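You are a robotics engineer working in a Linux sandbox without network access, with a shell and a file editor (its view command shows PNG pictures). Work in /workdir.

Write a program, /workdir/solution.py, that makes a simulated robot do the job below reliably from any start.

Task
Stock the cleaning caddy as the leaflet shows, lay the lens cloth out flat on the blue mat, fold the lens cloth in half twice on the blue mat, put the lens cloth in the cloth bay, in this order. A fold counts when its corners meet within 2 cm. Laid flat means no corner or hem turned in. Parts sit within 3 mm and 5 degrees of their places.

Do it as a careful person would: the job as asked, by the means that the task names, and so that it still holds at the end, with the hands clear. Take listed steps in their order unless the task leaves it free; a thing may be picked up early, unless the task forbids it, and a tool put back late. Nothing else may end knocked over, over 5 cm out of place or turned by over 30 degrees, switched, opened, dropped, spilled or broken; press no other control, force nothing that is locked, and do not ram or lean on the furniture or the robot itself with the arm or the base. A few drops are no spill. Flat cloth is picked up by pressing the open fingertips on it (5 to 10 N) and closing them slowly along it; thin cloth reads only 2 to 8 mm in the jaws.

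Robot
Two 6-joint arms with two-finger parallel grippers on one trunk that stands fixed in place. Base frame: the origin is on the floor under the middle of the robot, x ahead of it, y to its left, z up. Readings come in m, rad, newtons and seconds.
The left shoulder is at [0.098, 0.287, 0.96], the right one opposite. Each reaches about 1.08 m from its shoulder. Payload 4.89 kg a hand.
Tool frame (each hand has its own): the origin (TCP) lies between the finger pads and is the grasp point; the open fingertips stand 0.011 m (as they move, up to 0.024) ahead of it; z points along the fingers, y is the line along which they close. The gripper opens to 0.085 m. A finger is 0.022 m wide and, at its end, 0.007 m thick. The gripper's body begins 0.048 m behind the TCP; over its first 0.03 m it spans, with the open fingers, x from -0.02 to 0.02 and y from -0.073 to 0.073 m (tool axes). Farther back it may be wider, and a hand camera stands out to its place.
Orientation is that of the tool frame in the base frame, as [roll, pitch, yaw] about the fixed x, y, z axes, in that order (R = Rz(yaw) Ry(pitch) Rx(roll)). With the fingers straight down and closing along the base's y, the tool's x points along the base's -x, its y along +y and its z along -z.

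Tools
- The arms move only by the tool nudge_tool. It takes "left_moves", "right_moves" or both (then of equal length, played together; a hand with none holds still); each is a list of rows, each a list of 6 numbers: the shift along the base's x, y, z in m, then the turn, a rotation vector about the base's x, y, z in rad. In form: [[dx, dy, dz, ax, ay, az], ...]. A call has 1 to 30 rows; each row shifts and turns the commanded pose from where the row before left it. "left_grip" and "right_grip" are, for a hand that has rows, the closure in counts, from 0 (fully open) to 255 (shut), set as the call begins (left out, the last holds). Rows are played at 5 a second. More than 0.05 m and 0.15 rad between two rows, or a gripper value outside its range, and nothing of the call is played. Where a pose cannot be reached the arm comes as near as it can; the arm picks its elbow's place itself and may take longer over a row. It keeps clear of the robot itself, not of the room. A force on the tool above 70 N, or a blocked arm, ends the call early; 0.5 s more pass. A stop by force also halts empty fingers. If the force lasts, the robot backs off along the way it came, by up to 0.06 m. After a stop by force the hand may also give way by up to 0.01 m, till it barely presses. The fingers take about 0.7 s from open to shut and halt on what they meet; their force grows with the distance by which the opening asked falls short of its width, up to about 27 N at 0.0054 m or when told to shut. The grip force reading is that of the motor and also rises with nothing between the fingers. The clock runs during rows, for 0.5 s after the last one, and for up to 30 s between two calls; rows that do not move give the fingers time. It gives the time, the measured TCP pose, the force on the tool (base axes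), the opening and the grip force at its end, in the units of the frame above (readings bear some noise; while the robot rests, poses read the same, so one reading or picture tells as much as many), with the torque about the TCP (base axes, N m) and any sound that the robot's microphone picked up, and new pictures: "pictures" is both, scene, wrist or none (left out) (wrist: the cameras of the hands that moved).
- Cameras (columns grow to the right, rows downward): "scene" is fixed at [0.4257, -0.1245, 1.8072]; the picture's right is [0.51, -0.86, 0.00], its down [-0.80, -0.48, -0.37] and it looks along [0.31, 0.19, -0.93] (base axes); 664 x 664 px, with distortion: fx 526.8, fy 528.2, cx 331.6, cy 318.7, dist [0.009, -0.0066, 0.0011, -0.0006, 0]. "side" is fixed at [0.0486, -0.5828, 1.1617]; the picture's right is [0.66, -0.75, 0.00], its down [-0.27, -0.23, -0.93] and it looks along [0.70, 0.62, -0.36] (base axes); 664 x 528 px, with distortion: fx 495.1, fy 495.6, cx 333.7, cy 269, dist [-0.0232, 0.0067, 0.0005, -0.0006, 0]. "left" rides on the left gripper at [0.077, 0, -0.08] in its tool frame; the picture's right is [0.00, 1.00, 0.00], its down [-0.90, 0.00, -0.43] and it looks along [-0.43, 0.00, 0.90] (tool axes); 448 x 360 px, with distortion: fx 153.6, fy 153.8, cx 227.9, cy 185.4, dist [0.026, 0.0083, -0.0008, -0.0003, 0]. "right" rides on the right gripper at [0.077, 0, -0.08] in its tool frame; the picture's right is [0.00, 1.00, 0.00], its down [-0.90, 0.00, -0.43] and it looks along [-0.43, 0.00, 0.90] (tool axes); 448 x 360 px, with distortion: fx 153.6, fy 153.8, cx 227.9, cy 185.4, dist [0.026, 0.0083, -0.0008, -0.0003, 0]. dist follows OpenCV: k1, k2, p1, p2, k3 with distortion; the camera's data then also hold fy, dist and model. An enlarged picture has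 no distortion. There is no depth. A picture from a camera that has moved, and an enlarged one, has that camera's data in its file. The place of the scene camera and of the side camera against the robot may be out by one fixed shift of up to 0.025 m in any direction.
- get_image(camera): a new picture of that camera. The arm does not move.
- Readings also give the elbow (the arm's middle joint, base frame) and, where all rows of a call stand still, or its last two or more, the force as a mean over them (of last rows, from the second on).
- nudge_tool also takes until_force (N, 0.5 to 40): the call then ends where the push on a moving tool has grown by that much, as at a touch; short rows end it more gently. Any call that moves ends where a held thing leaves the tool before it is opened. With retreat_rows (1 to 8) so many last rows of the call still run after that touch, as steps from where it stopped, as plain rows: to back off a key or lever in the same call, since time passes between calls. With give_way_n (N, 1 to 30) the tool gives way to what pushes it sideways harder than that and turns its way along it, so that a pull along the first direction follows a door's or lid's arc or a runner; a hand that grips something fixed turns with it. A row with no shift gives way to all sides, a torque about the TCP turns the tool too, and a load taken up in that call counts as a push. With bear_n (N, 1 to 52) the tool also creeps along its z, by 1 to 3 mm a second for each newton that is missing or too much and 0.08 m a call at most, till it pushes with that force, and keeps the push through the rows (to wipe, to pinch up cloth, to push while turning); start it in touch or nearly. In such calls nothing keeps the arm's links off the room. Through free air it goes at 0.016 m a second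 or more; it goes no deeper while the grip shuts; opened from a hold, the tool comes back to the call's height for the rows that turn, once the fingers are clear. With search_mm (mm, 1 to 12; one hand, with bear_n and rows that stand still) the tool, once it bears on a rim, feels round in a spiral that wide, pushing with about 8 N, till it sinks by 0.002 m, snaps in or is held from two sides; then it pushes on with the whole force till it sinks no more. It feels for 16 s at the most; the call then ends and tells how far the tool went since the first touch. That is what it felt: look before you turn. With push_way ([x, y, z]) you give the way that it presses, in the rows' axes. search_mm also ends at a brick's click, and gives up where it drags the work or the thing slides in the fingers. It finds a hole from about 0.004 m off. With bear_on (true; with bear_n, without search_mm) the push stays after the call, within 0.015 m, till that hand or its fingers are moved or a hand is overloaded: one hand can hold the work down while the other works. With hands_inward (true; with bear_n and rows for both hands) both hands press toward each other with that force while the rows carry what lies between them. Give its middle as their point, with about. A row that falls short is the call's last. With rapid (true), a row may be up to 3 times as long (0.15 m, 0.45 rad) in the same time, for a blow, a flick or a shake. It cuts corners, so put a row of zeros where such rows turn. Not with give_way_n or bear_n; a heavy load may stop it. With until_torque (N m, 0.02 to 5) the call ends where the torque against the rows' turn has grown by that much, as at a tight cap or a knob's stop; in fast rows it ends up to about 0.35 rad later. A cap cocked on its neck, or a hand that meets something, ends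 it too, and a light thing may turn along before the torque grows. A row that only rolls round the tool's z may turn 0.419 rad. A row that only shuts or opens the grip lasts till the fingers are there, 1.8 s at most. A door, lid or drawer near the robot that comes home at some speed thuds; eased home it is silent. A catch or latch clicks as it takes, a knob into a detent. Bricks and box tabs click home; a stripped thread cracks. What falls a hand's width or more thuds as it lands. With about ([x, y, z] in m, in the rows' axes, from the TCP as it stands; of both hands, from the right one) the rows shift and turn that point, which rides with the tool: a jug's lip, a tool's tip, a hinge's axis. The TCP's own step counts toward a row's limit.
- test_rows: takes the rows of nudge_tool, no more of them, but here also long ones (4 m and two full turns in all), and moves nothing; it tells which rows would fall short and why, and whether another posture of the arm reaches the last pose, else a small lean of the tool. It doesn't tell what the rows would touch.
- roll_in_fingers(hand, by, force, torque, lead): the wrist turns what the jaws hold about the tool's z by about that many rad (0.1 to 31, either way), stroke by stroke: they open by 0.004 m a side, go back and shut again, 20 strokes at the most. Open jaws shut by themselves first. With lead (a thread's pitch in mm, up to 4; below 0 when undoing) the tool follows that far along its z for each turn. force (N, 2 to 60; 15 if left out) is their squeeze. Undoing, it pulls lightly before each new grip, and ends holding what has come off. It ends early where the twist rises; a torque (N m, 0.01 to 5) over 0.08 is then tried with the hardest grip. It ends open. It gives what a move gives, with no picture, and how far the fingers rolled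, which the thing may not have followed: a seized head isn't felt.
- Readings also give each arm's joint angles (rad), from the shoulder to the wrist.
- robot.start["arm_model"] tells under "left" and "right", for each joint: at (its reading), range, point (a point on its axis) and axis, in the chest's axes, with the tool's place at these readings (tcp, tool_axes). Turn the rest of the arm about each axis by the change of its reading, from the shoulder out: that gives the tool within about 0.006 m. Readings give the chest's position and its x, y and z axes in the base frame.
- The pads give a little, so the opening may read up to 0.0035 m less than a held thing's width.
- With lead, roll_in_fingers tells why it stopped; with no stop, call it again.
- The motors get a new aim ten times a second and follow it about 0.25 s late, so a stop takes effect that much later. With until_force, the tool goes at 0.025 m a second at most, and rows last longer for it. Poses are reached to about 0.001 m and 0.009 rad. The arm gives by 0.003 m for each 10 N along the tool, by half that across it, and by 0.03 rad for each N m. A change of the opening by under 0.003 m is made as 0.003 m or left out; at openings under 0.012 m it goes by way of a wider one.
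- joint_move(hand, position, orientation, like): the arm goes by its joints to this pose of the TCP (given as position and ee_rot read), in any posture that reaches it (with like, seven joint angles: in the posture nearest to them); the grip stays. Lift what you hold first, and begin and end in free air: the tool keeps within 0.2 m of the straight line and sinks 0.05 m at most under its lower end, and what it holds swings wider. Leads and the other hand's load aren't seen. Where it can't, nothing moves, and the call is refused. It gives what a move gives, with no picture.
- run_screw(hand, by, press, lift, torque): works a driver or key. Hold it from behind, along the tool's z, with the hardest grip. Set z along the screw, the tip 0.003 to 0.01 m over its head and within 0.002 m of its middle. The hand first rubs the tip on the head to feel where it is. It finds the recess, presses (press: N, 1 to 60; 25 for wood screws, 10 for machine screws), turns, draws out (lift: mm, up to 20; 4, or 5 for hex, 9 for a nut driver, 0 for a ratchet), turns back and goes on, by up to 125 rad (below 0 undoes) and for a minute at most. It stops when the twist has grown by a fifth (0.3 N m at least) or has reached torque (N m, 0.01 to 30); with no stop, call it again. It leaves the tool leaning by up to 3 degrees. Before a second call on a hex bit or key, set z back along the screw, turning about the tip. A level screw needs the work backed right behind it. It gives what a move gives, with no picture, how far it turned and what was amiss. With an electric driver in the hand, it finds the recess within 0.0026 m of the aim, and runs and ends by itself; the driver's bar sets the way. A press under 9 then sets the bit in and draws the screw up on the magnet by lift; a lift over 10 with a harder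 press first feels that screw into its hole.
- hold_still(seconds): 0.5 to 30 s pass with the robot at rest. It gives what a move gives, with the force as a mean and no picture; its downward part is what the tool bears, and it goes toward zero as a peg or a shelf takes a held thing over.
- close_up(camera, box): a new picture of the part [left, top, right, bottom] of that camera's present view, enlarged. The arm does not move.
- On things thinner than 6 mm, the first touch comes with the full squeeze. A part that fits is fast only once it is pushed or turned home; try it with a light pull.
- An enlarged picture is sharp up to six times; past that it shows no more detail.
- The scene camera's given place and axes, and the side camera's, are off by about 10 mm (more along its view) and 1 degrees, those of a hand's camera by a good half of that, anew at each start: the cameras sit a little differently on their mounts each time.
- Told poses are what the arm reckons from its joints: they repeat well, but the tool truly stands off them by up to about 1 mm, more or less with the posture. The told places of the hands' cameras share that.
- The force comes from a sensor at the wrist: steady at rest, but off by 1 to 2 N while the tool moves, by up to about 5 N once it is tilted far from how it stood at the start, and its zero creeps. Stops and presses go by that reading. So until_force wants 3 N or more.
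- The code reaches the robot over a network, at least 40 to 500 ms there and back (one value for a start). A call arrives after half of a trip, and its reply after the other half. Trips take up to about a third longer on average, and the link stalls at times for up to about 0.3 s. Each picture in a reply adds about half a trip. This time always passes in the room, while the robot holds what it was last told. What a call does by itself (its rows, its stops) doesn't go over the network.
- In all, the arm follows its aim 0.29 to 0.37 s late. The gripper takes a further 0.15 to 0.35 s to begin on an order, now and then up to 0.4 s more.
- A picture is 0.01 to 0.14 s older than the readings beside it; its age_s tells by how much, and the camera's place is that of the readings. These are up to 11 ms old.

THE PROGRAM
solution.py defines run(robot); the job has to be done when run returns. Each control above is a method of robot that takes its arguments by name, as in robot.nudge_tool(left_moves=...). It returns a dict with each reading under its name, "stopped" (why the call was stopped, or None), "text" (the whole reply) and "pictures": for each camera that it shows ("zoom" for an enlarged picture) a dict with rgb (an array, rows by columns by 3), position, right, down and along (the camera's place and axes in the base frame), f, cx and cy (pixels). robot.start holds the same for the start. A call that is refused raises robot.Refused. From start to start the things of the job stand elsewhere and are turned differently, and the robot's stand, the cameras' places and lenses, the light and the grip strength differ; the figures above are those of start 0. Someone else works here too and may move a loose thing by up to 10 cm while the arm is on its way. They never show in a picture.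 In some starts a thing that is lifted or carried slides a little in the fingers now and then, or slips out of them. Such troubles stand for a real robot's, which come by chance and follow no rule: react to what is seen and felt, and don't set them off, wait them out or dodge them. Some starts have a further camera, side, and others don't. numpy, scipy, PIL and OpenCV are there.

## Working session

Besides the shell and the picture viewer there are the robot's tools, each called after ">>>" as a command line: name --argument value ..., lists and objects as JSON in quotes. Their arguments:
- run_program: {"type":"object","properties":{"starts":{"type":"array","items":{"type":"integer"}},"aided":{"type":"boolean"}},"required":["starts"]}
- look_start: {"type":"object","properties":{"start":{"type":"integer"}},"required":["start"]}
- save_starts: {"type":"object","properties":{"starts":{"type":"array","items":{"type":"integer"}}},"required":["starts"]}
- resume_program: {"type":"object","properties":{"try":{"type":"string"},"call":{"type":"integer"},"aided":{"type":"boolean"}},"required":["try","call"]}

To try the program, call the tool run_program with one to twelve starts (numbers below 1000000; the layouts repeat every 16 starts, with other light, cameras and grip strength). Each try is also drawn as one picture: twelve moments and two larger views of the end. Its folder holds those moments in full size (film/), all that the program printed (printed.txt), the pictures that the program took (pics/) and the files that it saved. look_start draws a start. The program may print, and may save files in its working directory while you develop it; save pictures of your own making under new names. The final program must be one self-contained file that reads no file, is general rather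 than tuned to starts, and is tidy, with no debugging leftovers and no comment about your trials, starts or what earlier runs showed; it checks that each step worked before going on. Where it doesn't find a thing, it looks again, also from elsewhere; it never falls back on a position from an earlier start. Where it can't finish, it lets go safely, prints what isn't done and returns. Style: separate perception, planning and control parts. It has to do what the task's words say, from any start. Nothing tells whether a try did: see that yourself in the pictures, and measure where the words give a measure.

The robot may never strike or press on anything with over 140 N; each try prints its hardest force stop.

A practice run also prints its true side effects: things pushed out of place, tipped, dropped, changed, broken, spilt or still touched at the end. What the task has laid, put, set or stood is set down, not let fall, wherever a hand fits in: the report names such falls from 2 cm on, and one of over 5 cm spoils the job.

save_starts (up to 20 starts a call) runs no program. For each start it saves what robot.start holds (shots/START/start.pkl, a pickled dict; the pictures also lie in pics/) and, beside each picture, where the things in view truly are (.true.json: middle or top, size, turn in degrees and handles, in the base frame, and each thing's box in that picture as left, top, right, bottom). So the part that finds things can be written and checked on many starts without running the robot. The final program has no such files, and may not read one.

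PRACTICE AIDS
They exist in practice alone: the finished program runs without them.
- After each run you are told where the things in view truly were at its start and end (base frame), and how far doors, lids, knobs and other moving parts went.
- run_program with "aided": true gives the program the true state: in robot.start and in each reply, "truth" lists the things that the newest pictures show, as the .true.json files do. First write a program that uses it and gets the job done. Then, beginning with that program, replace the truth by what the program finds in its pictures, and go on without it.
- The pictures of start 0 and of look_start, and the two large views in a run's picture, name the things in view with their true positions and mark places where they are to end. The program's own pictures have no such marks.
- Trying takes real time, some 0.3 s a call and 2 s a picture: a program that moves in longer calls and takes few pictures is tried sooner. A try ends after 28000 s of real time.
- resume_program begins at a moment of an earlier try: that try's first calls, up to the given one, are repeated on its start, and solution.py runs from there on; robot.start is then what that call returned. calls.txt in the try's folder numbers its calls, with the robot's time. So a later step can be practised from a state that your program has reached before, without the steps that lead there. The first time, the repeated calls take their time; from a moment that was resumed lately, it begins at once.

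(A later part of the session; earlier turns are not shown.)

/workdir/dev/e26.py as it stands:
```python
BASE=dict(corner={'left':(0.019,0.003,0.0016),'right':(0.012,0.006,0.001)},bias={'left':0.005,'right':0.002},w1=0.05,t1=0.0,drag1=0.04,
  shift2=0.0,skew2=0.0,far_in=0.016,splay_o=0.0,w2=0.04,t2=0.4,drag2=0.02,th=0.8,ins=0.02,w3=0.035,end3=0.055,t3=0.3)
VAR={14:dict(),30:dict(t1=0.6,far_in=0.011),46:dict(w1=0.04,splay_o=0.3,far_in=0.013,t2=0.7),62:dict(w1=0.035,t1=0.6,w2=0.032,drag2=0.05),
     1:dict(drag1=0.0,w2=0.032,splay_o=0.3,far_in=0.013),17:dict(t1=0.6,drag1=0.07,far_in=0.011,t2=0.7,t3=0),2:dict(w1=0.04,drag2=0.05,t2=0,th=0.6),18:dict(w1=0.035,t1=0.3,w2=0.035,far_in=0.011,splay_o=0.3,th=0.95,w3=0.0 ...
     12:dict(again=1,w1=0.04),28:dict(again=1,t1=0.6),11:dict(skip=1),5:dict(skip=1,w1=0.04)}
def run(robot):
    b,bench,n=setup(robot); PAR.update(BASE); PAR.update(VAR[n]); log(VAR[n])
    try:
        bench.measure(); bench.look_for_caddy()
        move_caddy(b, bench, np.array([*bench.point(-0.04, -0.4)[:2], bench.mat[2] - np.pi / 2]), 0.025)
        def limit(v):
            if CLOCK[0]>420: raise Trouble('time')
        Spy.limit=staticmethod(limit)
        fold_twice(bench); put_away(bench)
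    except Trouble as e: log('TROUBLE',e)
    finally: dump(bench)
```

View /workdir/v/a.png

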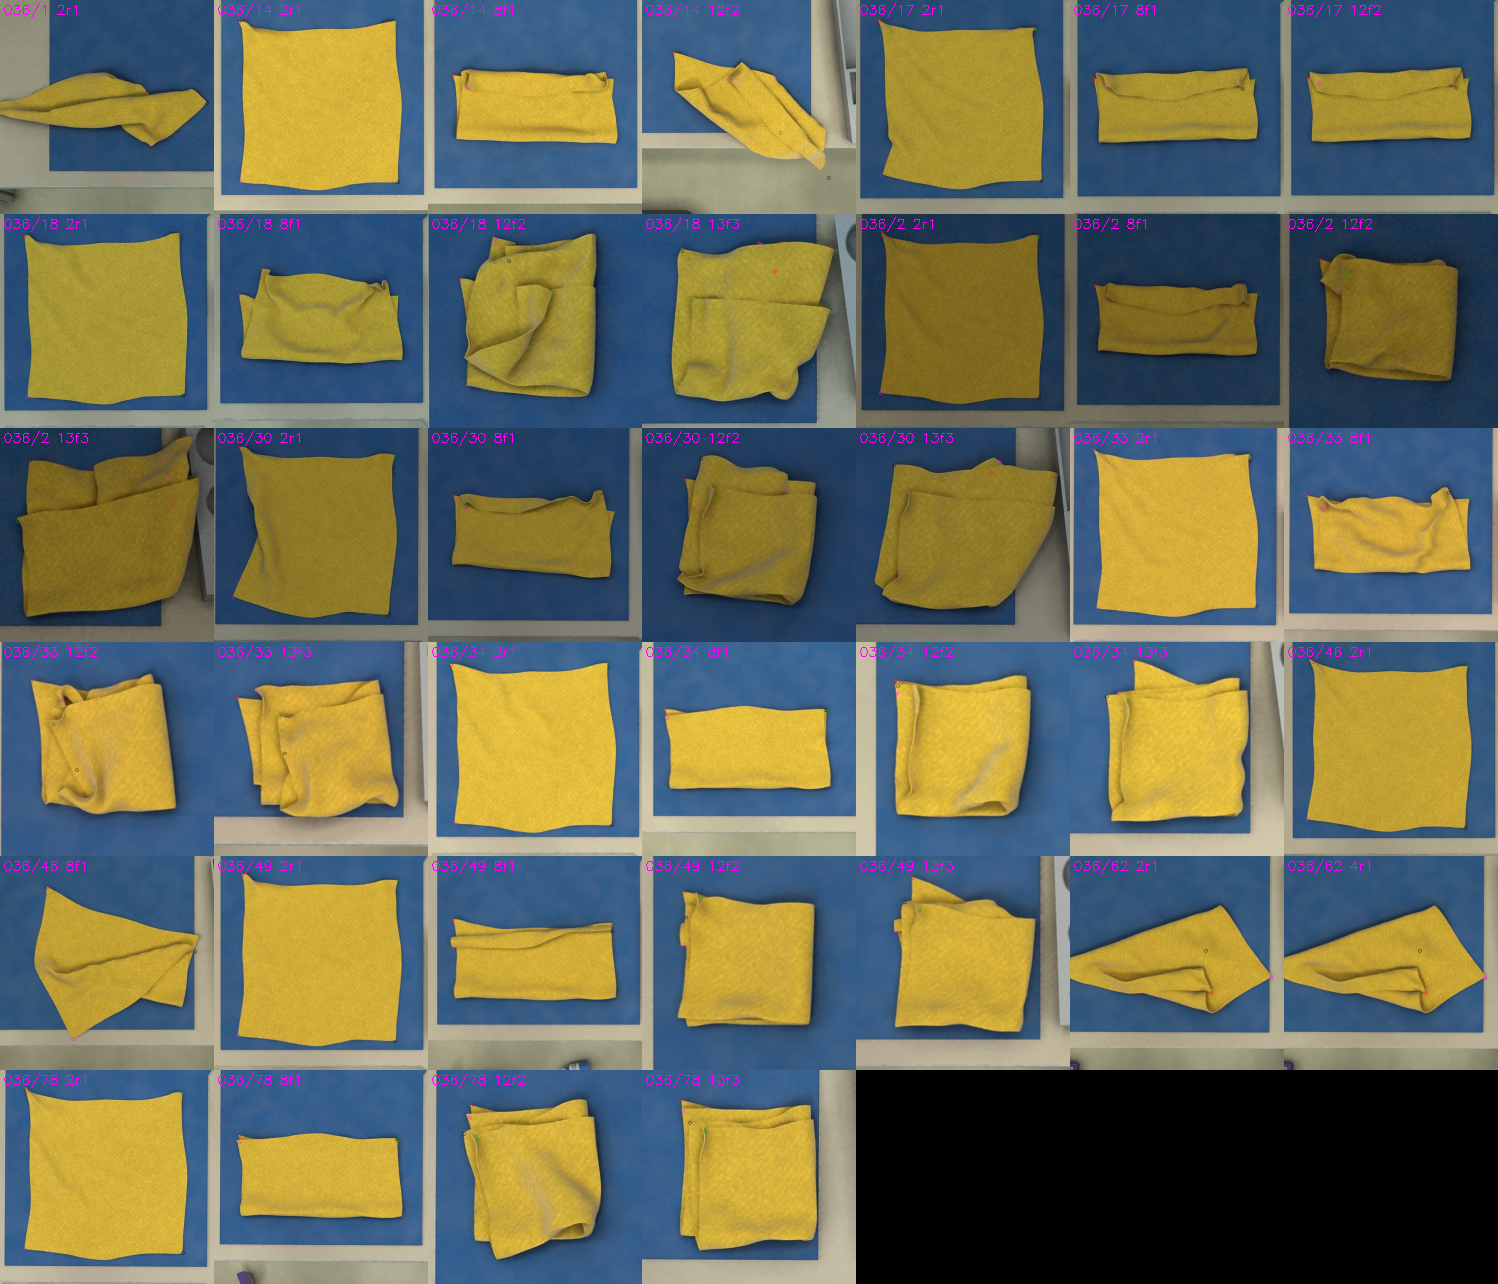

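```bash
cd /workdir && ls && wc -l src/*.py dev/ch.py dev/e29.py dev/cb.py dev/dbg.py && cat dev/ch.py dev/e29.py
```

```text
build.sh
dev
fake.py
gaps.py
lib.py
log.txt
m.py
mg.py
mt.py
mw.py
pics
queue.txt
runs
shots
solution.py
src
start0
v
    15 src/a_head.py
    70 src/b_things.py
    68 src/c_geom.py
   207 src/d_view.py
    61 src/e_mat.py
   249 src/f_parts.py
    68 src/g_caddy.py
   169 src/h_cloth.py
   122 src/m_arm.py
   239 src/n_stock.py
   153 src/o_cloth.py
   105 src/s_control.py
   359 src/t_stock.py
   350 src/u_cloth.py
    79 dev/ch.py
    25 dev/e29.py
    48 dev/cb.py
    45 dev/dbg.py
  2432 total
def level(bench,n=1): return bench.mat[3]+n*CLOTH_THICKNESS
def side_ends(cloth,direction):
    side=cloth.side(direction); along,inward=side_axes(side); ends=[]
    for end,way in ((side[0],along),(side[-1],-along)):
        beside=cloth.edge(end+way*0.03+inward*0.025,-way); ends.append(cloth.edge(beside+way*0.02,-inward)-way*0.02)
    return ends
def inset(span,aside,ahead):
    return replace(Span.between(*(span.tip(h)-span.outward(h)*a+span.ahead*d for h,a,d in zip(HANDS,np.broadcast_to(aside,2),np.broadcast_to(ahead,2)))),twists=span.twists,tilt=span.tilt,splay=span.splay)
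def travel(body,goals,openings=None,**k):
    now={h:body.pose(h) for h in HANDS}; best=None
    for order in ([HANDS],[('right',),('left',)],[('left',),('right',)]):
        P=dict(now); gaps=[]
        for hands in order:
            gaps+=[arms_apart({h:P[h].toward(goals[h],s) if h in hands else P[h] for h in HANDS}) for s in np.linspace(0.05,0.95,19)]; P.update({h:goals[h] for h in hands})
        score=min(min(gaps),0.01)-0.001*len(order)
        if best is None or score>best[0]: best=score,order
    log('   travel',best)
    for hands in best[1]:
        r=body.move({h:[goals[h]] for h in hands},openings and {h:openings[h] for h in hands},**k)
        if r: return r
def home(b):
    b.shift({h:UP*max(0.0,0.88-min(b.tip(k)[2] for k in HANDS)) for h in HANDS},3); travel(b,{h:parked(h) for h in HANDS})
def snap(b,bench,tag,n=1):
    home(b); c=find_cloth(b.view('scene'),level(bench,n)); v=b.view('scene',c.middle,0.27); c=find_cloth(v,level(bench,n)); T=own(); NS[0]+=1; cl(tag); gaps(tag)
    M=c.middle; r=0.2 if c.size[1]>0.22 else 0.12; im=topview(v,M,r).copy()
    for j,k in enumerate(T): cv2.circle(im,(int((M[1]+r-k[1])*250/r),int((M[0]+r-k[0])*250/r)),4,((255,0,0),(0,160,0),(0,0,0),(255,0,255))[j],1)
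    cv2.imwrite('t%d%s.png'%(NS[0],tag),im[:,:,::-1]); return c
def gaps(tag):
    T=own(); f=lambda v:'(%3.0f %3.0f %3.0f)'%tuple(v*1000)
    if norm(T[0]-T[1])>0.2: log('GAP %-8s'%tag,'D-A',f(T[3]-T[0]),'C-B',f(T[2]-T[1]))
    else: log('GAP %-8s'%tag,'D-A',f(T[3]-T[0]),'C-A',f(T[2]-T[0]),'B-A',f(T[1]-T[0]),'max xy %.0f xyz %.0f'%(norm((T[:,None]-T)[...,:2]).max()*1000,norm(T[:,None]-T).max()*1000))
def take(b,span,o,tag):
    """span: corners. o['steps'] = (inner,w,dip),(shift,w,dip)..."""
    inner,w,dip=o['steps'][0]
    if o['along']:
        s=replace(inset(span,inner-w/2,o['depth']),twists=np.array([-np.pi/2]*2),tilt=o['tilt0']); N={h:-s.outward(h) for h in HANDS}
    else:
        s=replace(inset(span,o['aside'],inner-w/2),splay=np.array(o['splay']),tilt=-dip); N=dict.fromkeys(HANDS,s.ahead)
    P={h:on_fingertips(p) for h,p in s.poses(True).items()}; log('span',s.middle,'%.2f %.3f'%(s.angle,s.width),workable(P),arms_apart(P))
    W=dict.fromkeys(HANDS,w); log(travel(b,{h:tips_at(h,p.tip+UP*0.08,p.yaw,p.lean) for h,p in P.items()},W))
    b.move({h:[p.raised(0.025),p.raised(0.004-tip_setback(w))] for h,p in P.items()},step=0.02); b.stay(HANDS,4,bear_n=o['F'],push_way=DOWN)
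    for d,w,_ in o['steps'][1:]:
        b.shift({h:N[h]*d for h in HANDS},max(2,int(d/0.006)+1),dict.fromkeys(HANDS,w),bear_n=o['F'],push_way=DOWN)
    n=span_now(b); n=replace(n,twists=s.twists,splay=s.splay,tilt=s.tilt); b.shift(dict.fromkeys(HANDS,UP*0.02),2); wpic(b,'right',tag+'R'); wpic(b,'left',tag+'L'); T=own()
    log('PINCH',[b.opening(h) for h in HANDS],'rel right tip B',np.round((T[1]-b.tip('right'))*1000),'C',np.round((T[2]-b.tip('right'))*1000),'left D',np.round((T[3]-b.tip('left'))*1000))
    return replace(n.shifted(UP*0.02),width=n.width+o['wider'])
def over(b,bench,s,goal,o,tag,layers):
    z=level(bench,layers); goal=replace(goal,middle=at(goal.middle,z),twists=s.twists,splay=s.splay)
    end=replace(inset(goal,o['aside_end'],-np.array(o['reach'])),tilt=o['tilt']); log('widths %.3f %.3f'%(s.width,end.width)); end=replace(end,width=s.width+np.clip(end.width-s.width,-0.005,0.004))
    stops=[s]+[replace(x:=s.toward(end,k),middle=at(x.middle,z+h)) for k,h in ((0.3,o['top']*0.85),(0.5,o['top']),(0.7,o['top']*0.85),(0.93,o['h']+0.02))]
    log(follow(b,stops[:3],0.025))
    if tag=='f1': peek(b,'mid',at(stops[2].middle,0),0.2,0.84)
    log(follow(b,stops[2:],0.025)); log(b.move({h:[on_fingertips(p).raised(o['h'])] for h,p in end.poses().items()},step=0.01,rest=1),[b.opening(h) for h in HANDS])
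    peek(b,'held',at(end.middle,0),0.2,0.75); log('   tips',[b.tip(h) for h in HANDS],[b.pose(h).lean[:2] for h in HANDS])
    b.stay(HANDS,3,dict.fromkeys(HANDS,o['rel'])); b.shift(dict.fromkeys(HANDS,UP*0.035),3); b.view('right'); gaps(tag+'rel')
    if o['iron']:
        g=replace(inset(goal,0.014,0),tilt=0.0); way=[g.shifted(g.ahead*a+UP*h).poses() for a,h in o['iron']]
        b.move({h:[on_fingertips(p[h]) for p in way[:-1]] for h in HANDS},dict.fromkeys(HANDS,0.0),step=0.015)
        b.move({h:[on_fingertips(way[-1][h])] for h in HANDS},step=0.006); b.stay(HANDS,3,bear_n=4,push_way=DOWN); b.shift(dict.fromkeys(HANDS,UP*0.03),3)
    return snap(b,bench,tag,layers)
def F1(b,bench,c,o):
    far=side_ends(c,AHEAD)[::-1]; T=own(); log('   seen',[np.round((p-T[j])*1000) for p,j in zip(side_ends(c,-AHEAD)+far,(3,2,0,1))])
    s=take(b,Span.between(*side_ends(c,-AHEAD)),o,'f1'); s1=s.shifted(UP*(o['hd']-0.02)); s2=s1.shifted(-AHEAD*o['drag']); log(follow(b,[s,s1,s2],0.02))
    v=peek(b,'drag',bench.point(-0.08,0)); c=find_cloth(v,level(bench)); T=own(); far2=side_ends(c,AHEAD)[::-1]; log('   far moved',[np.round((T[j]-p)*1000) for p,j in zip(far,(0,1))],'seen',[np.round((p-T[j])*1000) for p,j in zip(far2,(0,1))])
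    return over(b,bench,s2,Span.between(*T[[0,1]]),o,'f1',2)
def F2(b,bench,c,o):
    K,Q=side_ends(c,-LEFT),side_ends(c,LEFT)[::-1]; T=own(); log('   seen',[np.round((p-T[j])*1000) for p,j in ((K[1],1),(Q[1],0))])
    s=take(b,Span.between(*(at(k,level(bench)) for k in K)),o,'f2'); return over(b,bench,s,Span.between(*Q),o,'f2',4)
def F3(b,bench,c,o):
    PAR.update(o); top=scoop_up(bench,c)
    if top:
        b.view('right'); gaps('hang'); end=replace(top,middle=bench.point(-0.15,-0.1,2*CLOTH_THICKNESS),angle=np.pi/2,tilt=-o['t3']); way=-AHEAD
        o1=replace(end,middle=at(end.middle-way*(0.105+o['drag3']),top.middle[2]),tilt=0.0); follow(b,[top,o1],0.025); lay_down(b,o1,end,way,0.13,0.014,o['drag3']); let_go(b,HANDS,way*o['out3'],0.028)
        snap(b,bench,'f3',4)
IRON=((-0.03,0.035),(-0.03,0.025),(-0.016,0.017),(-0.008,0.002)); IRON2=((-0.008,0.035),(-0.008,0.002))
OX=dict(along=0,steps=[(.034,.045,0),(0,0,0)],aside=0.012,aside_end=0.012,splay=(0,0),F=7,wider=0.0,hd=0.03,drag=0.11,reach=0.034,tilt=0.0,top=0.10,h=0.008,rel=0.06,iron=IRON)
OL=dict(OX,along=1,steps=[(.034,.044,0),(.022,.044,0),(0,0,0)],depth=0.002,tilt0=0.0,aside_end=0.03,reach=0.015,tilt=0.4,rel=0.05)
O2=dict(OX,steps=[(.02,.04,.04),(.045,.04,.04),(0,0,.04)],aside=(0.024,0.016),aside_end=(0.024,0.016),splay=(0.45,0),reach=(0.04,0.045),top=0.11,h=0.008)
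O3=dict(th=0.8,ins=0.02,w3=0.045,t3=0.3,drag3=0.03,out3=0)
exec(open('/workdir/dev/e26.py').read().split('VAR=')[0])
B1=[(.018,.036,.09),(.036,.036,.09),(0,0,.09)]; B3=[(.014,.030,.08),(.032,.03,.08),(0,0,.08)]; B5=[(.018,.034,.05),(.034,.034,.05),(0,0,.05)]
VAR={1:(OL,{},{}),17:(dict(OL,tilt=0.0,depth=0.0),dict(steps=B1,reach=(.035,.036)),dict(drag3=0.0)),33:(dict(OL,tilt0=-0.45,depth=0.016,reach=0.025),dict(steps=B5,reach=(.035,.035),iron=IRON2),dict(th=0.6)),
     49:(dict(OX,hd=0.10,drag=0.08,wider=0.004),dict(steps=B3,reach=(.03,.031),aside=(0.03,0.014),aside_end=(0.03,0.014)),dict(t3=0.6,out3=1)),
     14:(dict(OL,depth=0.006,hd=0.08,drag=0.09,iron=IRON2),dict(tilt=0.3),dict(w3=0.035)),30:(dict(OL,steps=[(.028,.036,0),(.018,.036,0),(0,0,0)],aside_end=0.026,wider=0.003,tilt=0.6),dict(steps=B1,reach=(.035,.036),rel=0.04),dict(ins=0.028)),
     46:(dict(OX,steps=[(.028,.04,0),(0,0,0)],aside=0.006,aside_end=0.006,reach=0.03,iron=IRON2),dict(steps=B5,reach=(.035,.035),aside=(0.02,0.012),aside_end=(0.02,0.012)),dict(drag3=0.06)),
     62:(dict(OL,tilt0=-0.45,depth=0.014,reach=0.025,tilt=0.6,hd=0.08,drag=0.09),dict(h=0.016,iron=IRON2),dict(t3=0.0)),
     78:(dict(OX,hd=0.08,drag=0.09,tilt=0.5,aside=0.008,aside_end=0.008,wider=0.006),dict(steps=B5,reach=(.035,.035),top=0.13),dict(th=0.95,w3=0.04)),
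     2:(dict(OL,depth=0.004,wider=0.004),dict(steps=B5,reach=(.035,.035)),{}),18:(dict(OL,depth=0.0,hd=0.08,drag=0.10,h=0.016),{},dict(t3=0.6,drag3=0.06)),34:(OX,dict(steps=B1,reach=(.035,.036)),dict(t3=0.6,drag3=0.0))}
def run(robot):
    b,bench,n=setup(robot); PAR.update(BASE); o1,o2,o3=VAR[n]; log(VAR[n])
    try:
        bench.measure()
        def limit(v):
            if CLOCK[0]>330: raise Trouble('time')
        Spy.limit=staticmethod(limit)
        for _ in range(2):
            open_heap(bench,survey_cloth(bench)); put_cloth_down(bench); c=snap(b,bench,'r1')
            if c.spread>0.8: break
        else: return
        c=F1(b,bench,c,o1)
        if c.size[0]<0.2: c=F2(b,bench,c,dict(O2,**o2))
        if c.size[1]<0.2: F3(b,bench,c,dict(O3,**o3))
    except Trouble as e: log('TROUBLE',e)
    finally: dump(bench)
```

```bash
cd /workdir && cat src/u_cloth.py src/o_cloth.py
```

```text
# ---------------------------------------------------------------- the job: handling the cloth

def look_at_cloth(bench, layers=1):
    """The cloth as the scene camera shows it; if it does not, as a hand's camera does."""
    body, z = bench.body, bench.mat[3] + layers * CLOTH_THICKNESS
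    for _ in range(2):
        rough = find_cloth(body.view("scene"), z)
        cloth = rough and find_cloth(body.view("scene", rough.middle, 0.27), z)
        if cloth:
            return cloth
    for hand in HANDS:
        cloth = None if holds(body, hand) else find_cloth(bench.look_down(hand, bench.point(-0.1, 0.3 * SIDE[hand])), z)
        if cloth and bench.on_bench(cloth.middle):
            return cloth
    raise Trouble("the lens cloth was not found")


def survey_cloth(bench, layers=1):
    bench.body.park()
    cloth = look_at_cloth(bench, layers); shot(bench,cloth)
    return cloth


def sight_corners(bench, hand, point, radius):
    """The cloth's corners round a point, from two looks of a hand's camera."""
    body, views = bench.body, []
    point, height = at(point, bench.height + 0.01), 0.13 + 0.9 * radius
    for side in (1, -1):
        aside = side * SIDE[hand] * 0.25 * height * heading(arm_bearing(hand, point) + np.pi / 2)
        body.move({hand: [lookout(hand, point - aside, height)]}, {hand: 0.04}, rest=1)
        views.append(body.view(hand, point, radius))
    corners=find_corners(views, point[2]); cors(corners,views); return corners


def holds(body, hand):
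    return 0.001 < body.opening(hand) < 0.015


def both_hold(body):
    return all(holds(body, hand) for hand in HANDS)


def come_over(body, poses, opening):
    return body.move({hand: [tips_at(hand, pose.tip + UP * 0.09, pose.yaw, pose.lean), pose.raised(0.025)]
                      for hand, pose in poses.items()}, dict.fromkeys(poses, opening), rest=1)


def pinch(body, poses, opening):
    """Press the open fingertips on the cloth and close them along it."""
    body.move({hand: [pose.raised(0.003 - tip_setback(opening))] for hand, pose in poses.items()},
              dict.fromkeys(poses, opening), step=0.02)
    body.stay(poses, 5, bear_n=7, push_way=DOWN)
    body.stay(poses, 2, dict.fromkeys(poses, 0.0), bear_n=7, push_way=DOWN)
    log('pinch',[body.opening(hand) for hand in poses])
    return all(holds(body, hand) for hand in poses)


def pinch_span(body, cloth, span, opening):
    """Pinch the cloth with both hands, if it still lies where it was seen."""
    poses = {hand: on_fingertips(pose) for hand, pose in span.poses(level=True).items()}
    log('span',span.middle,'%.2f %.3f'%(span.angle,span.width),workable(poses),[p.lean[:2] for p in poses.values()])
    if not workable(poses) or come_over(body, poses, opening) or not cloth.unmoved(body.view("left"), span.tip("left")):
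        return False
    if pinch(body, poses, opening):
        return True
    let_go(body, HANDS)
    return False


def take_corner(bench, hand, corner):
    """Close the jaws across a corner, a little lower each time, so that they catch the top layer alone."""
    body = bench.body
    depth, first, least = PAR['corner'][hand]
    pose = corner_grip(hand, corner, depth)
    if come_over(body, {hand: pose}, 0.04):
        return False
    room = 2 * pose.tip[2] - on_fingertips(pose).tip[2] - bench.floor(corner.point)
    for drop in np.arange(first, min(first + 0.008, room), 0.0012):
        body.move({hand: [pose.raised(-drop)]}, {hand: 0.04}, step=0.015, rest=1)
        body.jaws({hand: 0.02})
        body.jaws({hand: 0.0})
        log('   squeeze',hand,'%.4f'%drop,body.tip(hand),body.opening(hand))
        if body.opening(hand) > least:
            break
        body.jaws({hand: 0.04})
    else:
        body.move({hand: [pose.raised(0.01)]}, {hand: 0.03})
        pinch(body, {hand: corner_grip(hand, corner, 0.024).raised(CLOTH_THICKNESS - room)}, 0.03)
    body.move({hand: [pose.raised(0.02)]}, step=0.015)
    return holds(body, hand)


def span_now(body):
    span = Span.between(*map(body.tip, HANDS))
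    return replace(span, twists=np.array([body.pose(hand).yaw - span.angle for hand in HANDS]))


def follow(body, stops, step=0.03):
    """Take the cloth through some spans; tells whether both hands still have it."""
    poses = [span.poses() for span in spans_along(stops, step)]
    stopped = body.move({hand: [both[hand] for both in poses] for hand in HANDS}, step=1.2 * step)
    if stopped: log('follow',stopped[:60])
    return not stopped and both_hold(body)


def draw_taut(body, span, most):
    """Part the hands till the cloth pulls at them; gives the span a little short of that."""
    count = int(min(30, (most - span.width) / 0.003))
    if count > 0:
        body.shift({hand: span.outward(hand) * 0.0015 * count for hand in HANDS}, count, until_force=4)
    log('taut %.3f'%span_now(body).width,[body.opening(h) for h in HANDS]); cl('hang')
    return replace(span, width=span_now(body).width - 0.006)


def hang(body, span, length, angle):
    """Lift the pinched cloth till it hangs free and taut, with the hands' line turned to an angle; None if that fails."""
    now = span_now(body)
    span = replace(now, width=now.width - 0.003, splay=span.splay)
    top = replace(span.shifted(UP * (length + 0.03)), angle=angle)
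    if follow(body, [span, span.shifted(UP * (length + 0.02)), top], 0.025):
        return draw_taut(body, top, span.width + 0.025)
    return None


def lay_down(body, top, end, direction, length, height, drag=0.0):
    """From where the cloth hangs, draw it over the mat to the span's end place."""
    way = [replace(end.shifted(shift), tilt=share * end.tilt) for shift, share in trail(direction, length, height, drag)]
    if not both_hold(body) or not follow(body, [top, *way[:-1]]):
        return False
    body.move({hand: [on_fingertips(pose)] for hand, pose in way[-1].poses().items()}, step=0.01)
    return True


def let_go(body, hands, away=np.zeros(3), opening=0.035):
    body.stay(hands, 2, dict.fromkeys(hands, opening))
    poses = {hand: body.pose(hand) for hand in hands}
    body.move({hand: [pose.shifted(away * 0.015 + UP * 0.025), tips_at(hand, pose.tip + UP * 0.09, pose.yaw, pose.lean)]
               for hand, pose in poses.items()}, step=0.025)


def trail_out(bench, hand):
    """Let the cloth hang from one hand and draw it out over the mat to the left, still holding it."""
    body, end = bench.body, bench.point(-0.07, 0.25 + 0.05 * SIDE[hand])
    body.park([other for other in HANDS if other != hand])
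    now = body.pose(hand)
    yaw = -SIDE[hand] * np.pi / 2
    way = [tips_at(hand, end + shift, yaw, leaning(SIDE[hand] * LEFT, 0.8 * share)) for shift, share in trail(LEFT, 0.41, 0.02)]
    body.move({hand: [tips_at(hand, at(now.tip, way[0].tip[2]), now.yaw), way[0]]}, step=0.035, rest=4)
    body.move({hand: way[1:]}, step=0.03)


def put_cloth_down(bench):
    """Lay whatever still hangs from the hands on the mat, and let go."""
    body = bench.body
    if both_hold(body):
        span = span_now(body)
        low = replace(span, middle=bench.point(-0.05, 0, 0.025), angle=np.pi / 2)
        follow(body, [span, span.shifted(UP * 0.05), replace(low, middle=at(low.middle, span.middle[2] + 0.05)), low])
    held = [hand for hand in HANDS if holds(body, hand)]
    if len(held) == 1:
        trail_out(bench, *held)
    if held:
        let_go(body, held)


# ---------------------------------------------------------------- the job: laying the cloth flat

def take_first_corner(bench, point, radius, rank):
    """The left hand takes the corner round a point that ranks highest; gives it, or None."""
    rough = max(sight_corners(bench, "left", point, radius), key=rank, default=None)
    close = rough and [corner for corner in sight_corners(bench, "left", rough.point, 0.05) if norm(corner.point - rough.point) < 0.015]
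    if not close:
        return None
    corner = replace(rough, point=at(close[0].point, (close[0].point[2] + rough.point[2]) / 2), inward=close[0].inward)
    return corner if take_corner(bench, "left", corner) else None


def turn_back(body, corner):
    """Draw the flap that the left hand holds back over its fold, which bares the next corner."""
    now = body.pose("left")
    start, way = at(now.tip, corner.point[2]), corner.unfolded
    body.move({"left": [tips_at("left", start + way * share + UP * height, now.yaw, leaning(way, lean))
                        for share, height, lean in ((0.4, 0.06, 0.35), (0.8, 0.04, 0.7), (1.15, 0.012, 0.9))]}, step=0.02)


def take_next_corner(bench, cloth, distance, notch):
    """The right hand takes the corner about that far from the left hand, with at least that notch; gives it, or None."""
    held = bench.body.tip("left")

    def best(corners):
        corners = [corner for corner in corners if abs(norm(corner.point - held) - distance) < 0.035 and corner.notch >= notch]
        return max(corners, key=lambda corner: min(corner.notch, 1) - corner.angle - 10 * abs(norm(corner.point - held) - distance), default=None)

    cors([cloth.corner(index) for index in cloth.tips],None)
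    rough = best(map(cloth.corner, cloth.tips))
    corner = rough and (best(sight_corners(bench, "right", rough.point, 0.07)) or best(sight_corners(bench, "right", rough.point, 0.1)))
    return corner if corner and take_corner(bench, "right", corner) else None


def lay_by_corners(bench, corners):
    """Lift the cloth by the two corners in the hands, untwisting it, and lay it on the mat from the near edge on."""
    body, span = bench.body, span_now(bench.body)
    yaws = np.array([body.pose(hand).yaw + corner_turn(hand, corner) for hand, corner in zip(HANDS, corners)])
    top = Span(bench.point(-0.12, 0, CLOTH + 0.033), np.pi / 2, 0.255, yaws - np.pi / 2)
    if follow(body, [span, replace(span.shifted(UP * 0.08), width=min(span.width, top.width)), top]):
        top = draw_taut(body, top, CLOTH)
        if lay_down(body, top, replace(top, middle=bench.point(0.128, 0, CLOTH_THICKNESS)), AHEAD, 0.29, 0.004):
            let_go(body, HANDS, AHEAD)


def open_heap(bench, cloth):
    """Get two neighbouring corners of a heap into the hands and lay the cloth out by them."""
    body, second = bench.body, None
    first = take_first_corner(bench, cloth.middle, 0.19, lambda corner: min(corner.notch, 1) + 50 * corner.point[2])
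    if first and first.turned and norm(first.unfolded) < 0.2 and not PAR.pop('skip',0):
        turn_back(body, first)
        second = holds(body, "left") and take_next_corner(bench, look_at_cloth(bench), 0.22, 0.45)
    for _ in range(4):
        if second or not holds(body, "left"):
            break
        trail_out(bench, "left")
        cloth = look_at_cloth(bench); shot(bench,cloth)
        tail = max(cloth.outline, key=lambda point: norm(point - body.tip("left")))
        log('tail',tail,norm(tail - body.tip("left")))
        if norm(tail - body.tip("left")) > 0.375:
            first = replace(first, inward=-np.pi / 2, notch=0.0)
            second = take_next_corner(bench, cloth, 0.275, -np.inf)
        else:
            let_go(body, ["left"], LEFT)
            first = take_first_corner(bench, tail, 0.07, lambda corner: -norm(corner.point - tail))
    if second and both_hold(body):
        lay_by_corners(bench, (first, second))


def lay_again(bench, cloth):
    """Take a cloth that lies nearly flat by one hem and lay it anew, from the far edge on."""
    body, span = bench.body, hem_span(cloth)
    top = pinch_span(body, cloth, span, 0.045) and hang(body, span, 0.29, np.pi / 2)
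    if top and lay_down(body, top, replace(top, middle=bench.point(-0.125, 0, CLOTH_THICKNESS), tilt=-0.8), -AHEAD, 0.28, 0.004):
        let_go(body, HANDS, -AHEAD, 0.03)


def on_mat(bench, cloth):
    return abs(local(cloth.outline, bench.mat)[:, :2]).max() < MAT / 2 + 0.002


def lay_flat(bench):
    for _ in range(7):
        cloth = survey_cloth(bench)
        if cloth.flat and on_mat(bench, cloth) and not PAR.pop('again',0):
            return cloth
        (lay_again if cloth.spread > 0.7 else open_heap)(bench, cloth)
        put_cloth_down(bench)
    raise Trouble("the lens cloth does not lie flat")


# ---------------------------------------------------------------- the job: folding the cloth and putting it away

def fold_once(bench, cloth, hems):
    """Lift the cloth by its middle line and lay it down doubled, with the open hems toward the left (1) or the right (-1)."""
    body, span, way = bench.body, first_crease(cloth), -hems * LEFT
    top = pinch_span(body, cloth, span, PAR['w1']) and hang(body, span, 0.13, np.pi - 0.06)
    end = top and replace(top, middle=bench.point(-0.02, -0.05 - 0.09 * hems, CLOTH_THICKNESS), tilt=-hems * PAR['t1'])
    if top and lay_down(body, top, end, way, 0.13, 0.012, PAR['drag1']):
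        let_go(body, HANDS, way)


def fold_again(bench, cloth, hems):
    """The same across the first fold; the cloth ends on the mat's left half with its new crease toward the robot."""
    body, span = bench.body, second_crease(cloth, hems)
    top = pinch_span(body, cloth, span, PAR['w2']) and hang(body, span, 0.13, np.pi / 2)
    end = top and replace(top, middle=bench.point(-0.13, 0.085, CLOTH_THICKNESS), tilt=-PAR['t2'])
    if top and lay_down(body, top, end, -AHEAD, 0.13, 0.014, PAR['drag2']):
        let_go(body, HANDS, -AHEAD)


def fold_twice(bench):
    """Lay the cloth flat and fold it. A fold that did not get going is tried again; after a bad one it is laid flat anew."""
    for _ in range(3):
        cloth = lay_flat(bench)
        hems = 1 if cloth.bulge(-AHEAD) > cloth.bulge(AHEAD) else -1
        for _ in range(5):
            if cloth.flat:
                fold_once(bench, cloth, hems)
            elif cloth.folded(1) and on_mat(bench, cloth):
                fold_again(bench, cloth, hems)
            else:
                break
            put_cloth_down(bench)
            cloth = survey_cloth(bench)
        if cloth.folded(2) and on_mat(bench, cloth):
            return
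    raise Trouble("the lens cloth is not folded twice")


def scoop_up(bench, cloth):
    """Take both ends of the last crease from the side and lift the folded cloth till it hangs; gives the span, or None."""
    body, opening = bench.body, PAR['w3']
    span = crease_scoop(cloth, bench.mat[3], opening)
    before = span.shifted(-span.ahead * 0.035).poses()
    if come_over(body, before, opening) or not cloth.unmoved(body.view("left"), span.tip("left")):
        return None
    body.move({hand: [before[hand], pose] for hand, pose in span.poses().items()}, step=0.01, rest=1)
    body.jaws(dict.fromkeys(HANDS, opening / 2))
    body.jaws(dict.fromkeys(HANDS, 0.0))
    log('scooped',[body.opening(h) for h in HANDS])
    if not both_hold(body):
        let_go(body, HANDS, -AHEAD)
        return None
    span = replace(span_now(body), tilt=span.tilt)
    top = replace(span, middle=at(span.middle + span.ahead * 0.11, bench.mat[3] + 0.2), tilt=0.0)
    way = [span, replace(span.shifted(span.ahead * 0.03 + UP * 0.06), tilt=span.tilt / 2), top]
    return top if follow(body, way, 0.025) else None


def lay_in_bay(bench, top):
    """Lower the hanging cloth's hems into the bay at the wells' side and lay it toward the far wall."""
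    body, caddy = bench.body, bench.caddy
    way = unit(caddy.point(0, -1) - caddy.point(0, 0))
    floor = caddy.point(0, BAY_MIDDLE, CADDY_HEIGHT - BAY_FLOOR - CLOTH_THICKNESS)
    end = replace(top, middle=floor + way * PAR['end3'], angle=bearing(way) % (2 * np.pi) - np.pi / 2, tilt=-PAR['t3'])
    over = replace(end, middle=at(floor - way * 0.05, top.middle[2]), tilt=0.0)
    inside = replace(over, middle=at(over.middle, floor[2] + 0.16))
    if follow(body, [top, over, inside], 0.025) and lay_down(body, inside, end, way, 0.13, 0.014):
        log('bay',[body.force(h) for h in HANDS])
        let_go(body, HANDS, opening=0.028)


def in_bay(caddy, cloth):
    beyond = abs(local(cloth.outline, caddy.pose)[:, :2] - [0, BAY_MIDDLE]) - np.array(BAY) / 2
    log('beyond',beyond.max(0))
    return beyond.max() < 0.008


def put_away(bench):
    """Draw the caddy beside the folded cloth, where both hands reach its bay, and lay the cloth in."""
    body = bench.body
    bench.look_for_caddy()
    move_caddy(body, bench, np.array([*bench.point(-0.045, -0.13)[:2], bench.mat[2] - np.pi / 2]), 0.02)
    for _ in range(3):
        cloth = survey_cloth(bench, 3)
        bench.look_for_caddy()
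        if in_bay(bench.caddy, cloth):
            return
        top = cloth.folded(2) and caddy_gap(bench.caddy.pose, cloth.outline) > 0 and scoop_up(bench, cloth)
        if top:
            lay_in_bay(bench, top)
        put_cloth_down(bench)
    raise Trouble("the lens cloth is not in its bay")

# ---------------------------------------------------------------- planning: hands on the cloth

@dataclass
class Span:
    """The line between the two hands' fingertips, and how the hands stand to it."""
    middle: np.ndarray
    angle: float        # of the way from the right hand to the left
    width: float
    twists: np.ndarray = field(default_factory=lambda: np.array([-np.pi, 0.0]))     # the hands' yaws, less the angle
    tilt: float = 0.0   # of both hands, toward `ahead`
    splay: np.ndarray = field(default_factory=lambda: np.zeros(2))      # the least that each hand leans outward

    @classmethod
    def between(cls, left, right):
        return cls((left + right) / 2, np.pi / 2 + wrap(bearing(left - right) - np.pi / 2), norm(left - right))

    @property
    def ahead(self):
        return heading(self.angle - np.pi / 2)

    def outward(self, hand):
        return SIDE[hand] * heading(self.angle)

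    def tip(self, hand):
        return self.middle + self.outward(hand) * self.width / 2

    def shifted(self, shift):
        return replace(self, middle=self.middle + shift)

    def toward(self, other, share):
        return Span(*(a + share * (b - a) for a, b in zip(vars(self).values(), vars(other).values())))

    def poses(self, level=False):
        """Both hands' poses, leant apart as far as keeps the arms clear of each other."""
        for spread in np.arange(0, 0.61, 0.04):
            poses = {hand: unwound(hand, tips_at(hand, self.tip(hand), self.angle + twist,
                                                 leaning(self.outward(hand), max(spread, splay)) + leaning(self.ahead, self.tilt), level))
                     for hand, twist, splay in zip(HANDS, self.twists, self.splay)}
            if arms_apart(poses) > 0.005:
                break
        return poses


def unwound(hand, pose):
    return replace(pose, yaw=pose.yaw - 1.01 * overwound(hand, pose))


def spans_along(stops, step=0.03):
    """Spans at small steps from each stop to the next."""
    return [a.toward(b, share) for a, b in zip(stops, stops[1:])
            for share in np.linspace(0, 1, int(max(norm(b.middle - a.middle) / step, abs(b.angle - a.angle) / 0.12)) + 2)[1:]]


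def on_fingertips(pose):
    """The pose raised so far that the fingertips' lower edge, not their middle, is at its place."""
    return pose.raised(abs(pose.axes[2, :2]) @ [FINGER / 2, 0.007])


def workable(poses):
    return all(in_reach(hand, pose) for hand, pose in poses.items()) and arms_apart(poses) > -0.005


def lookout(hand, point, height):
    """The pose that has the hand's camera about that high over a point, on the far side of the fingers."""
    yaw = arm_bearing(hand, point) - SIDE[hand] * 2.6
    return unwound(hand, tips_at(hand, point + UP * (height - 0.1) + heading(yaw) * 0.077, yaw))


def corner_turn(hand, corner):
    """How far a hand has to turn a corner so that the cloth trails flat behind hands that go away from the robot."""
    short = wrap(bearing([-1, -SIDE[hand]]) - corner.inward)
    if not corner.turned:
        return short
    flap = wrap(corner.inward + corner.side * np.pi / 4 + np.pi)
    return -2 * flap + wrap(short + 2 * flap)


def corner_grip(hand, corner, depth):
    """The pose in which the jaws close across a corner, up to a depth, with room in the wrist's range to turn it after."""
    inward, winding = heading(corner.inward), corner_turn(hand, corner)
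    poses = [tips_at(hand, corner.point + inward * 0.012, usable_yaw(hand, corner.point, corner.inward + half), level=True)
             for half in (0, np.pi)]
    pose = min(poses, key=lambda pose: 9 * (not in_reach(hand, pose)) + abs(pose.yaw + SIDE[hand] * 1.2)
               + 9 * abs(overwound(hand, replace(pose, yaw=pose.yaw + winding))))
    for _ in range(3):
        edge = pose.axes[:, 0] * np.sign(pose.axes[:, 0] @ inward) * FINGER / 2
        pose = tips_at(hand, corner.point + inward * depth - edge + UP * min(edge[2], 0), pose.yaw, level=True)
    return pose


def trail(direction, length, height, drag=0.0):
    """The way that lays down what hangs by that length: shifts from its end, each with the share of the hand's last tilt."""
    return [(UP * up - direction * back, share) for back, up, share in
            ((length + 0.02 + drag, length + 0.03, 0), (length + 0.01 + 0.8 * drag, length, 0), (length, length - 0.03, 0),
             (0.045, 0.037, 1), (0.005, height + 0.01, 1), (0, height, 1))]


def side_axes(side):
    """The directions along a side of the cloth, counter-clockwise, and across it into the cloth."""
    along = unit(side[-len(side) // 6] - side[len(side) // 6])
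    return along, np.cross(UP, along)


def hem_span(cloth):
    """Where to take a cloth that lies nearly flat: at both ends of its best hem within reach."""
    spans = []
    for direction in (-AHEAD, LEFT, -LEFT):
        side = cloth.side(direction)
        along, inward = side_axes(side)
        ends = [cloth.edge(end + way * 0.03 + inward * 0.02, -way) + way * 0.014 for end, way in ((side[0], along), (side[-1], -along))]
        span = Span.between(*(cloth.edge(end, -inward) + inward * 0.008 for end in ends))
        folds = sum((norm(cloth.folds - end) < 0.04).sum() for end in ends)
        spans.append((span.width - 0.0002 * folds - 0.02 * abs(direction[1]) - (not workable(span.poses(level=True))), span))
    return max(spans, key=lambda scored: scored[0])[1]


def first_crease(cloth):
    """Where to pinch the flat cloth for its first fold: just inside the middles of the two side hems."""
    tips = []
    for hand in HANDS:
        side = cloth.side(SIDE[hand] * LEFT)
        near, far = sorted((side[0], side[-1]), key=lambda end: end[0])
        inward = np.cross(UP, unit(side[-1] - side[0]))
        middle = near + unit(far - near) * (max(norm(far - near) / 2, 0.147) + PAR['bias'][hand])
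        tips.append(cloth.edge(middle + inward * 0.03, -inward) + inward * 0.016)
    return Span.between(*tips)


def second_crease(cloth, hems):
    """Where to pinch for the second fold, with the open hems toward the left (1) or the right (-1).

    The hand at the hems leans outward and bears on the strip of the lower layer that stands out, so that it takes both layers.
    """
    opened, creased = cloth.side(hems * LEFT), cloth.side(-hems * LEFT)
    outward = np.cross(unit(0.7 * (opened[-1] - opened[0]) + 0.3 * (creased[0] - creased[-1])), UP)
    middle = (opened[0] + opened[-1]) / 2 + AHEAD * PAR['shift2']
    outward = about_z(hems * PAR['skew2']) @ outward
    hem, crease = cloth.edge(middle, outward), cloth.edge(middle, -outward)
    inset = np.clip(norm(hem - crease) - 0.145, 0.003, 0.009)
    log('   inset %.4f'%inset,'outward',outward)
    tips = hem - outward * (inset + FINGER / 2), crease + outward * PAR['far_in']
    return replace(Span.between(*tips[::hems]), splay=np.array([0.35, PAR['splay_o']])[::hems])


def crease_scoop(cloth, floor, opening):
    """The span in which the hands, leant toward the robot, have both ends of the last crease between their fingers."""
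    side, tilt = cloth.side(-AHEAD), PAR['th']
    along, inward = side_axes(side)
    middle = cloth.edge(side.mean(axis=0), -inward) + inward * 0.02
    ends = [cloth.edge(cloth.edge(middle, way) - way * 0.016, -inward) for way in (-along, along)]
    height = floor + (opening / 2 + 0.007) * np.sin(tilt) + 0.0005
    return replace(Span.between(*(at(end + inward * (PAR['ins'] + opening / 2 * np.cos(tilt)), height) for end in ends)), tilt=-tilt)
```

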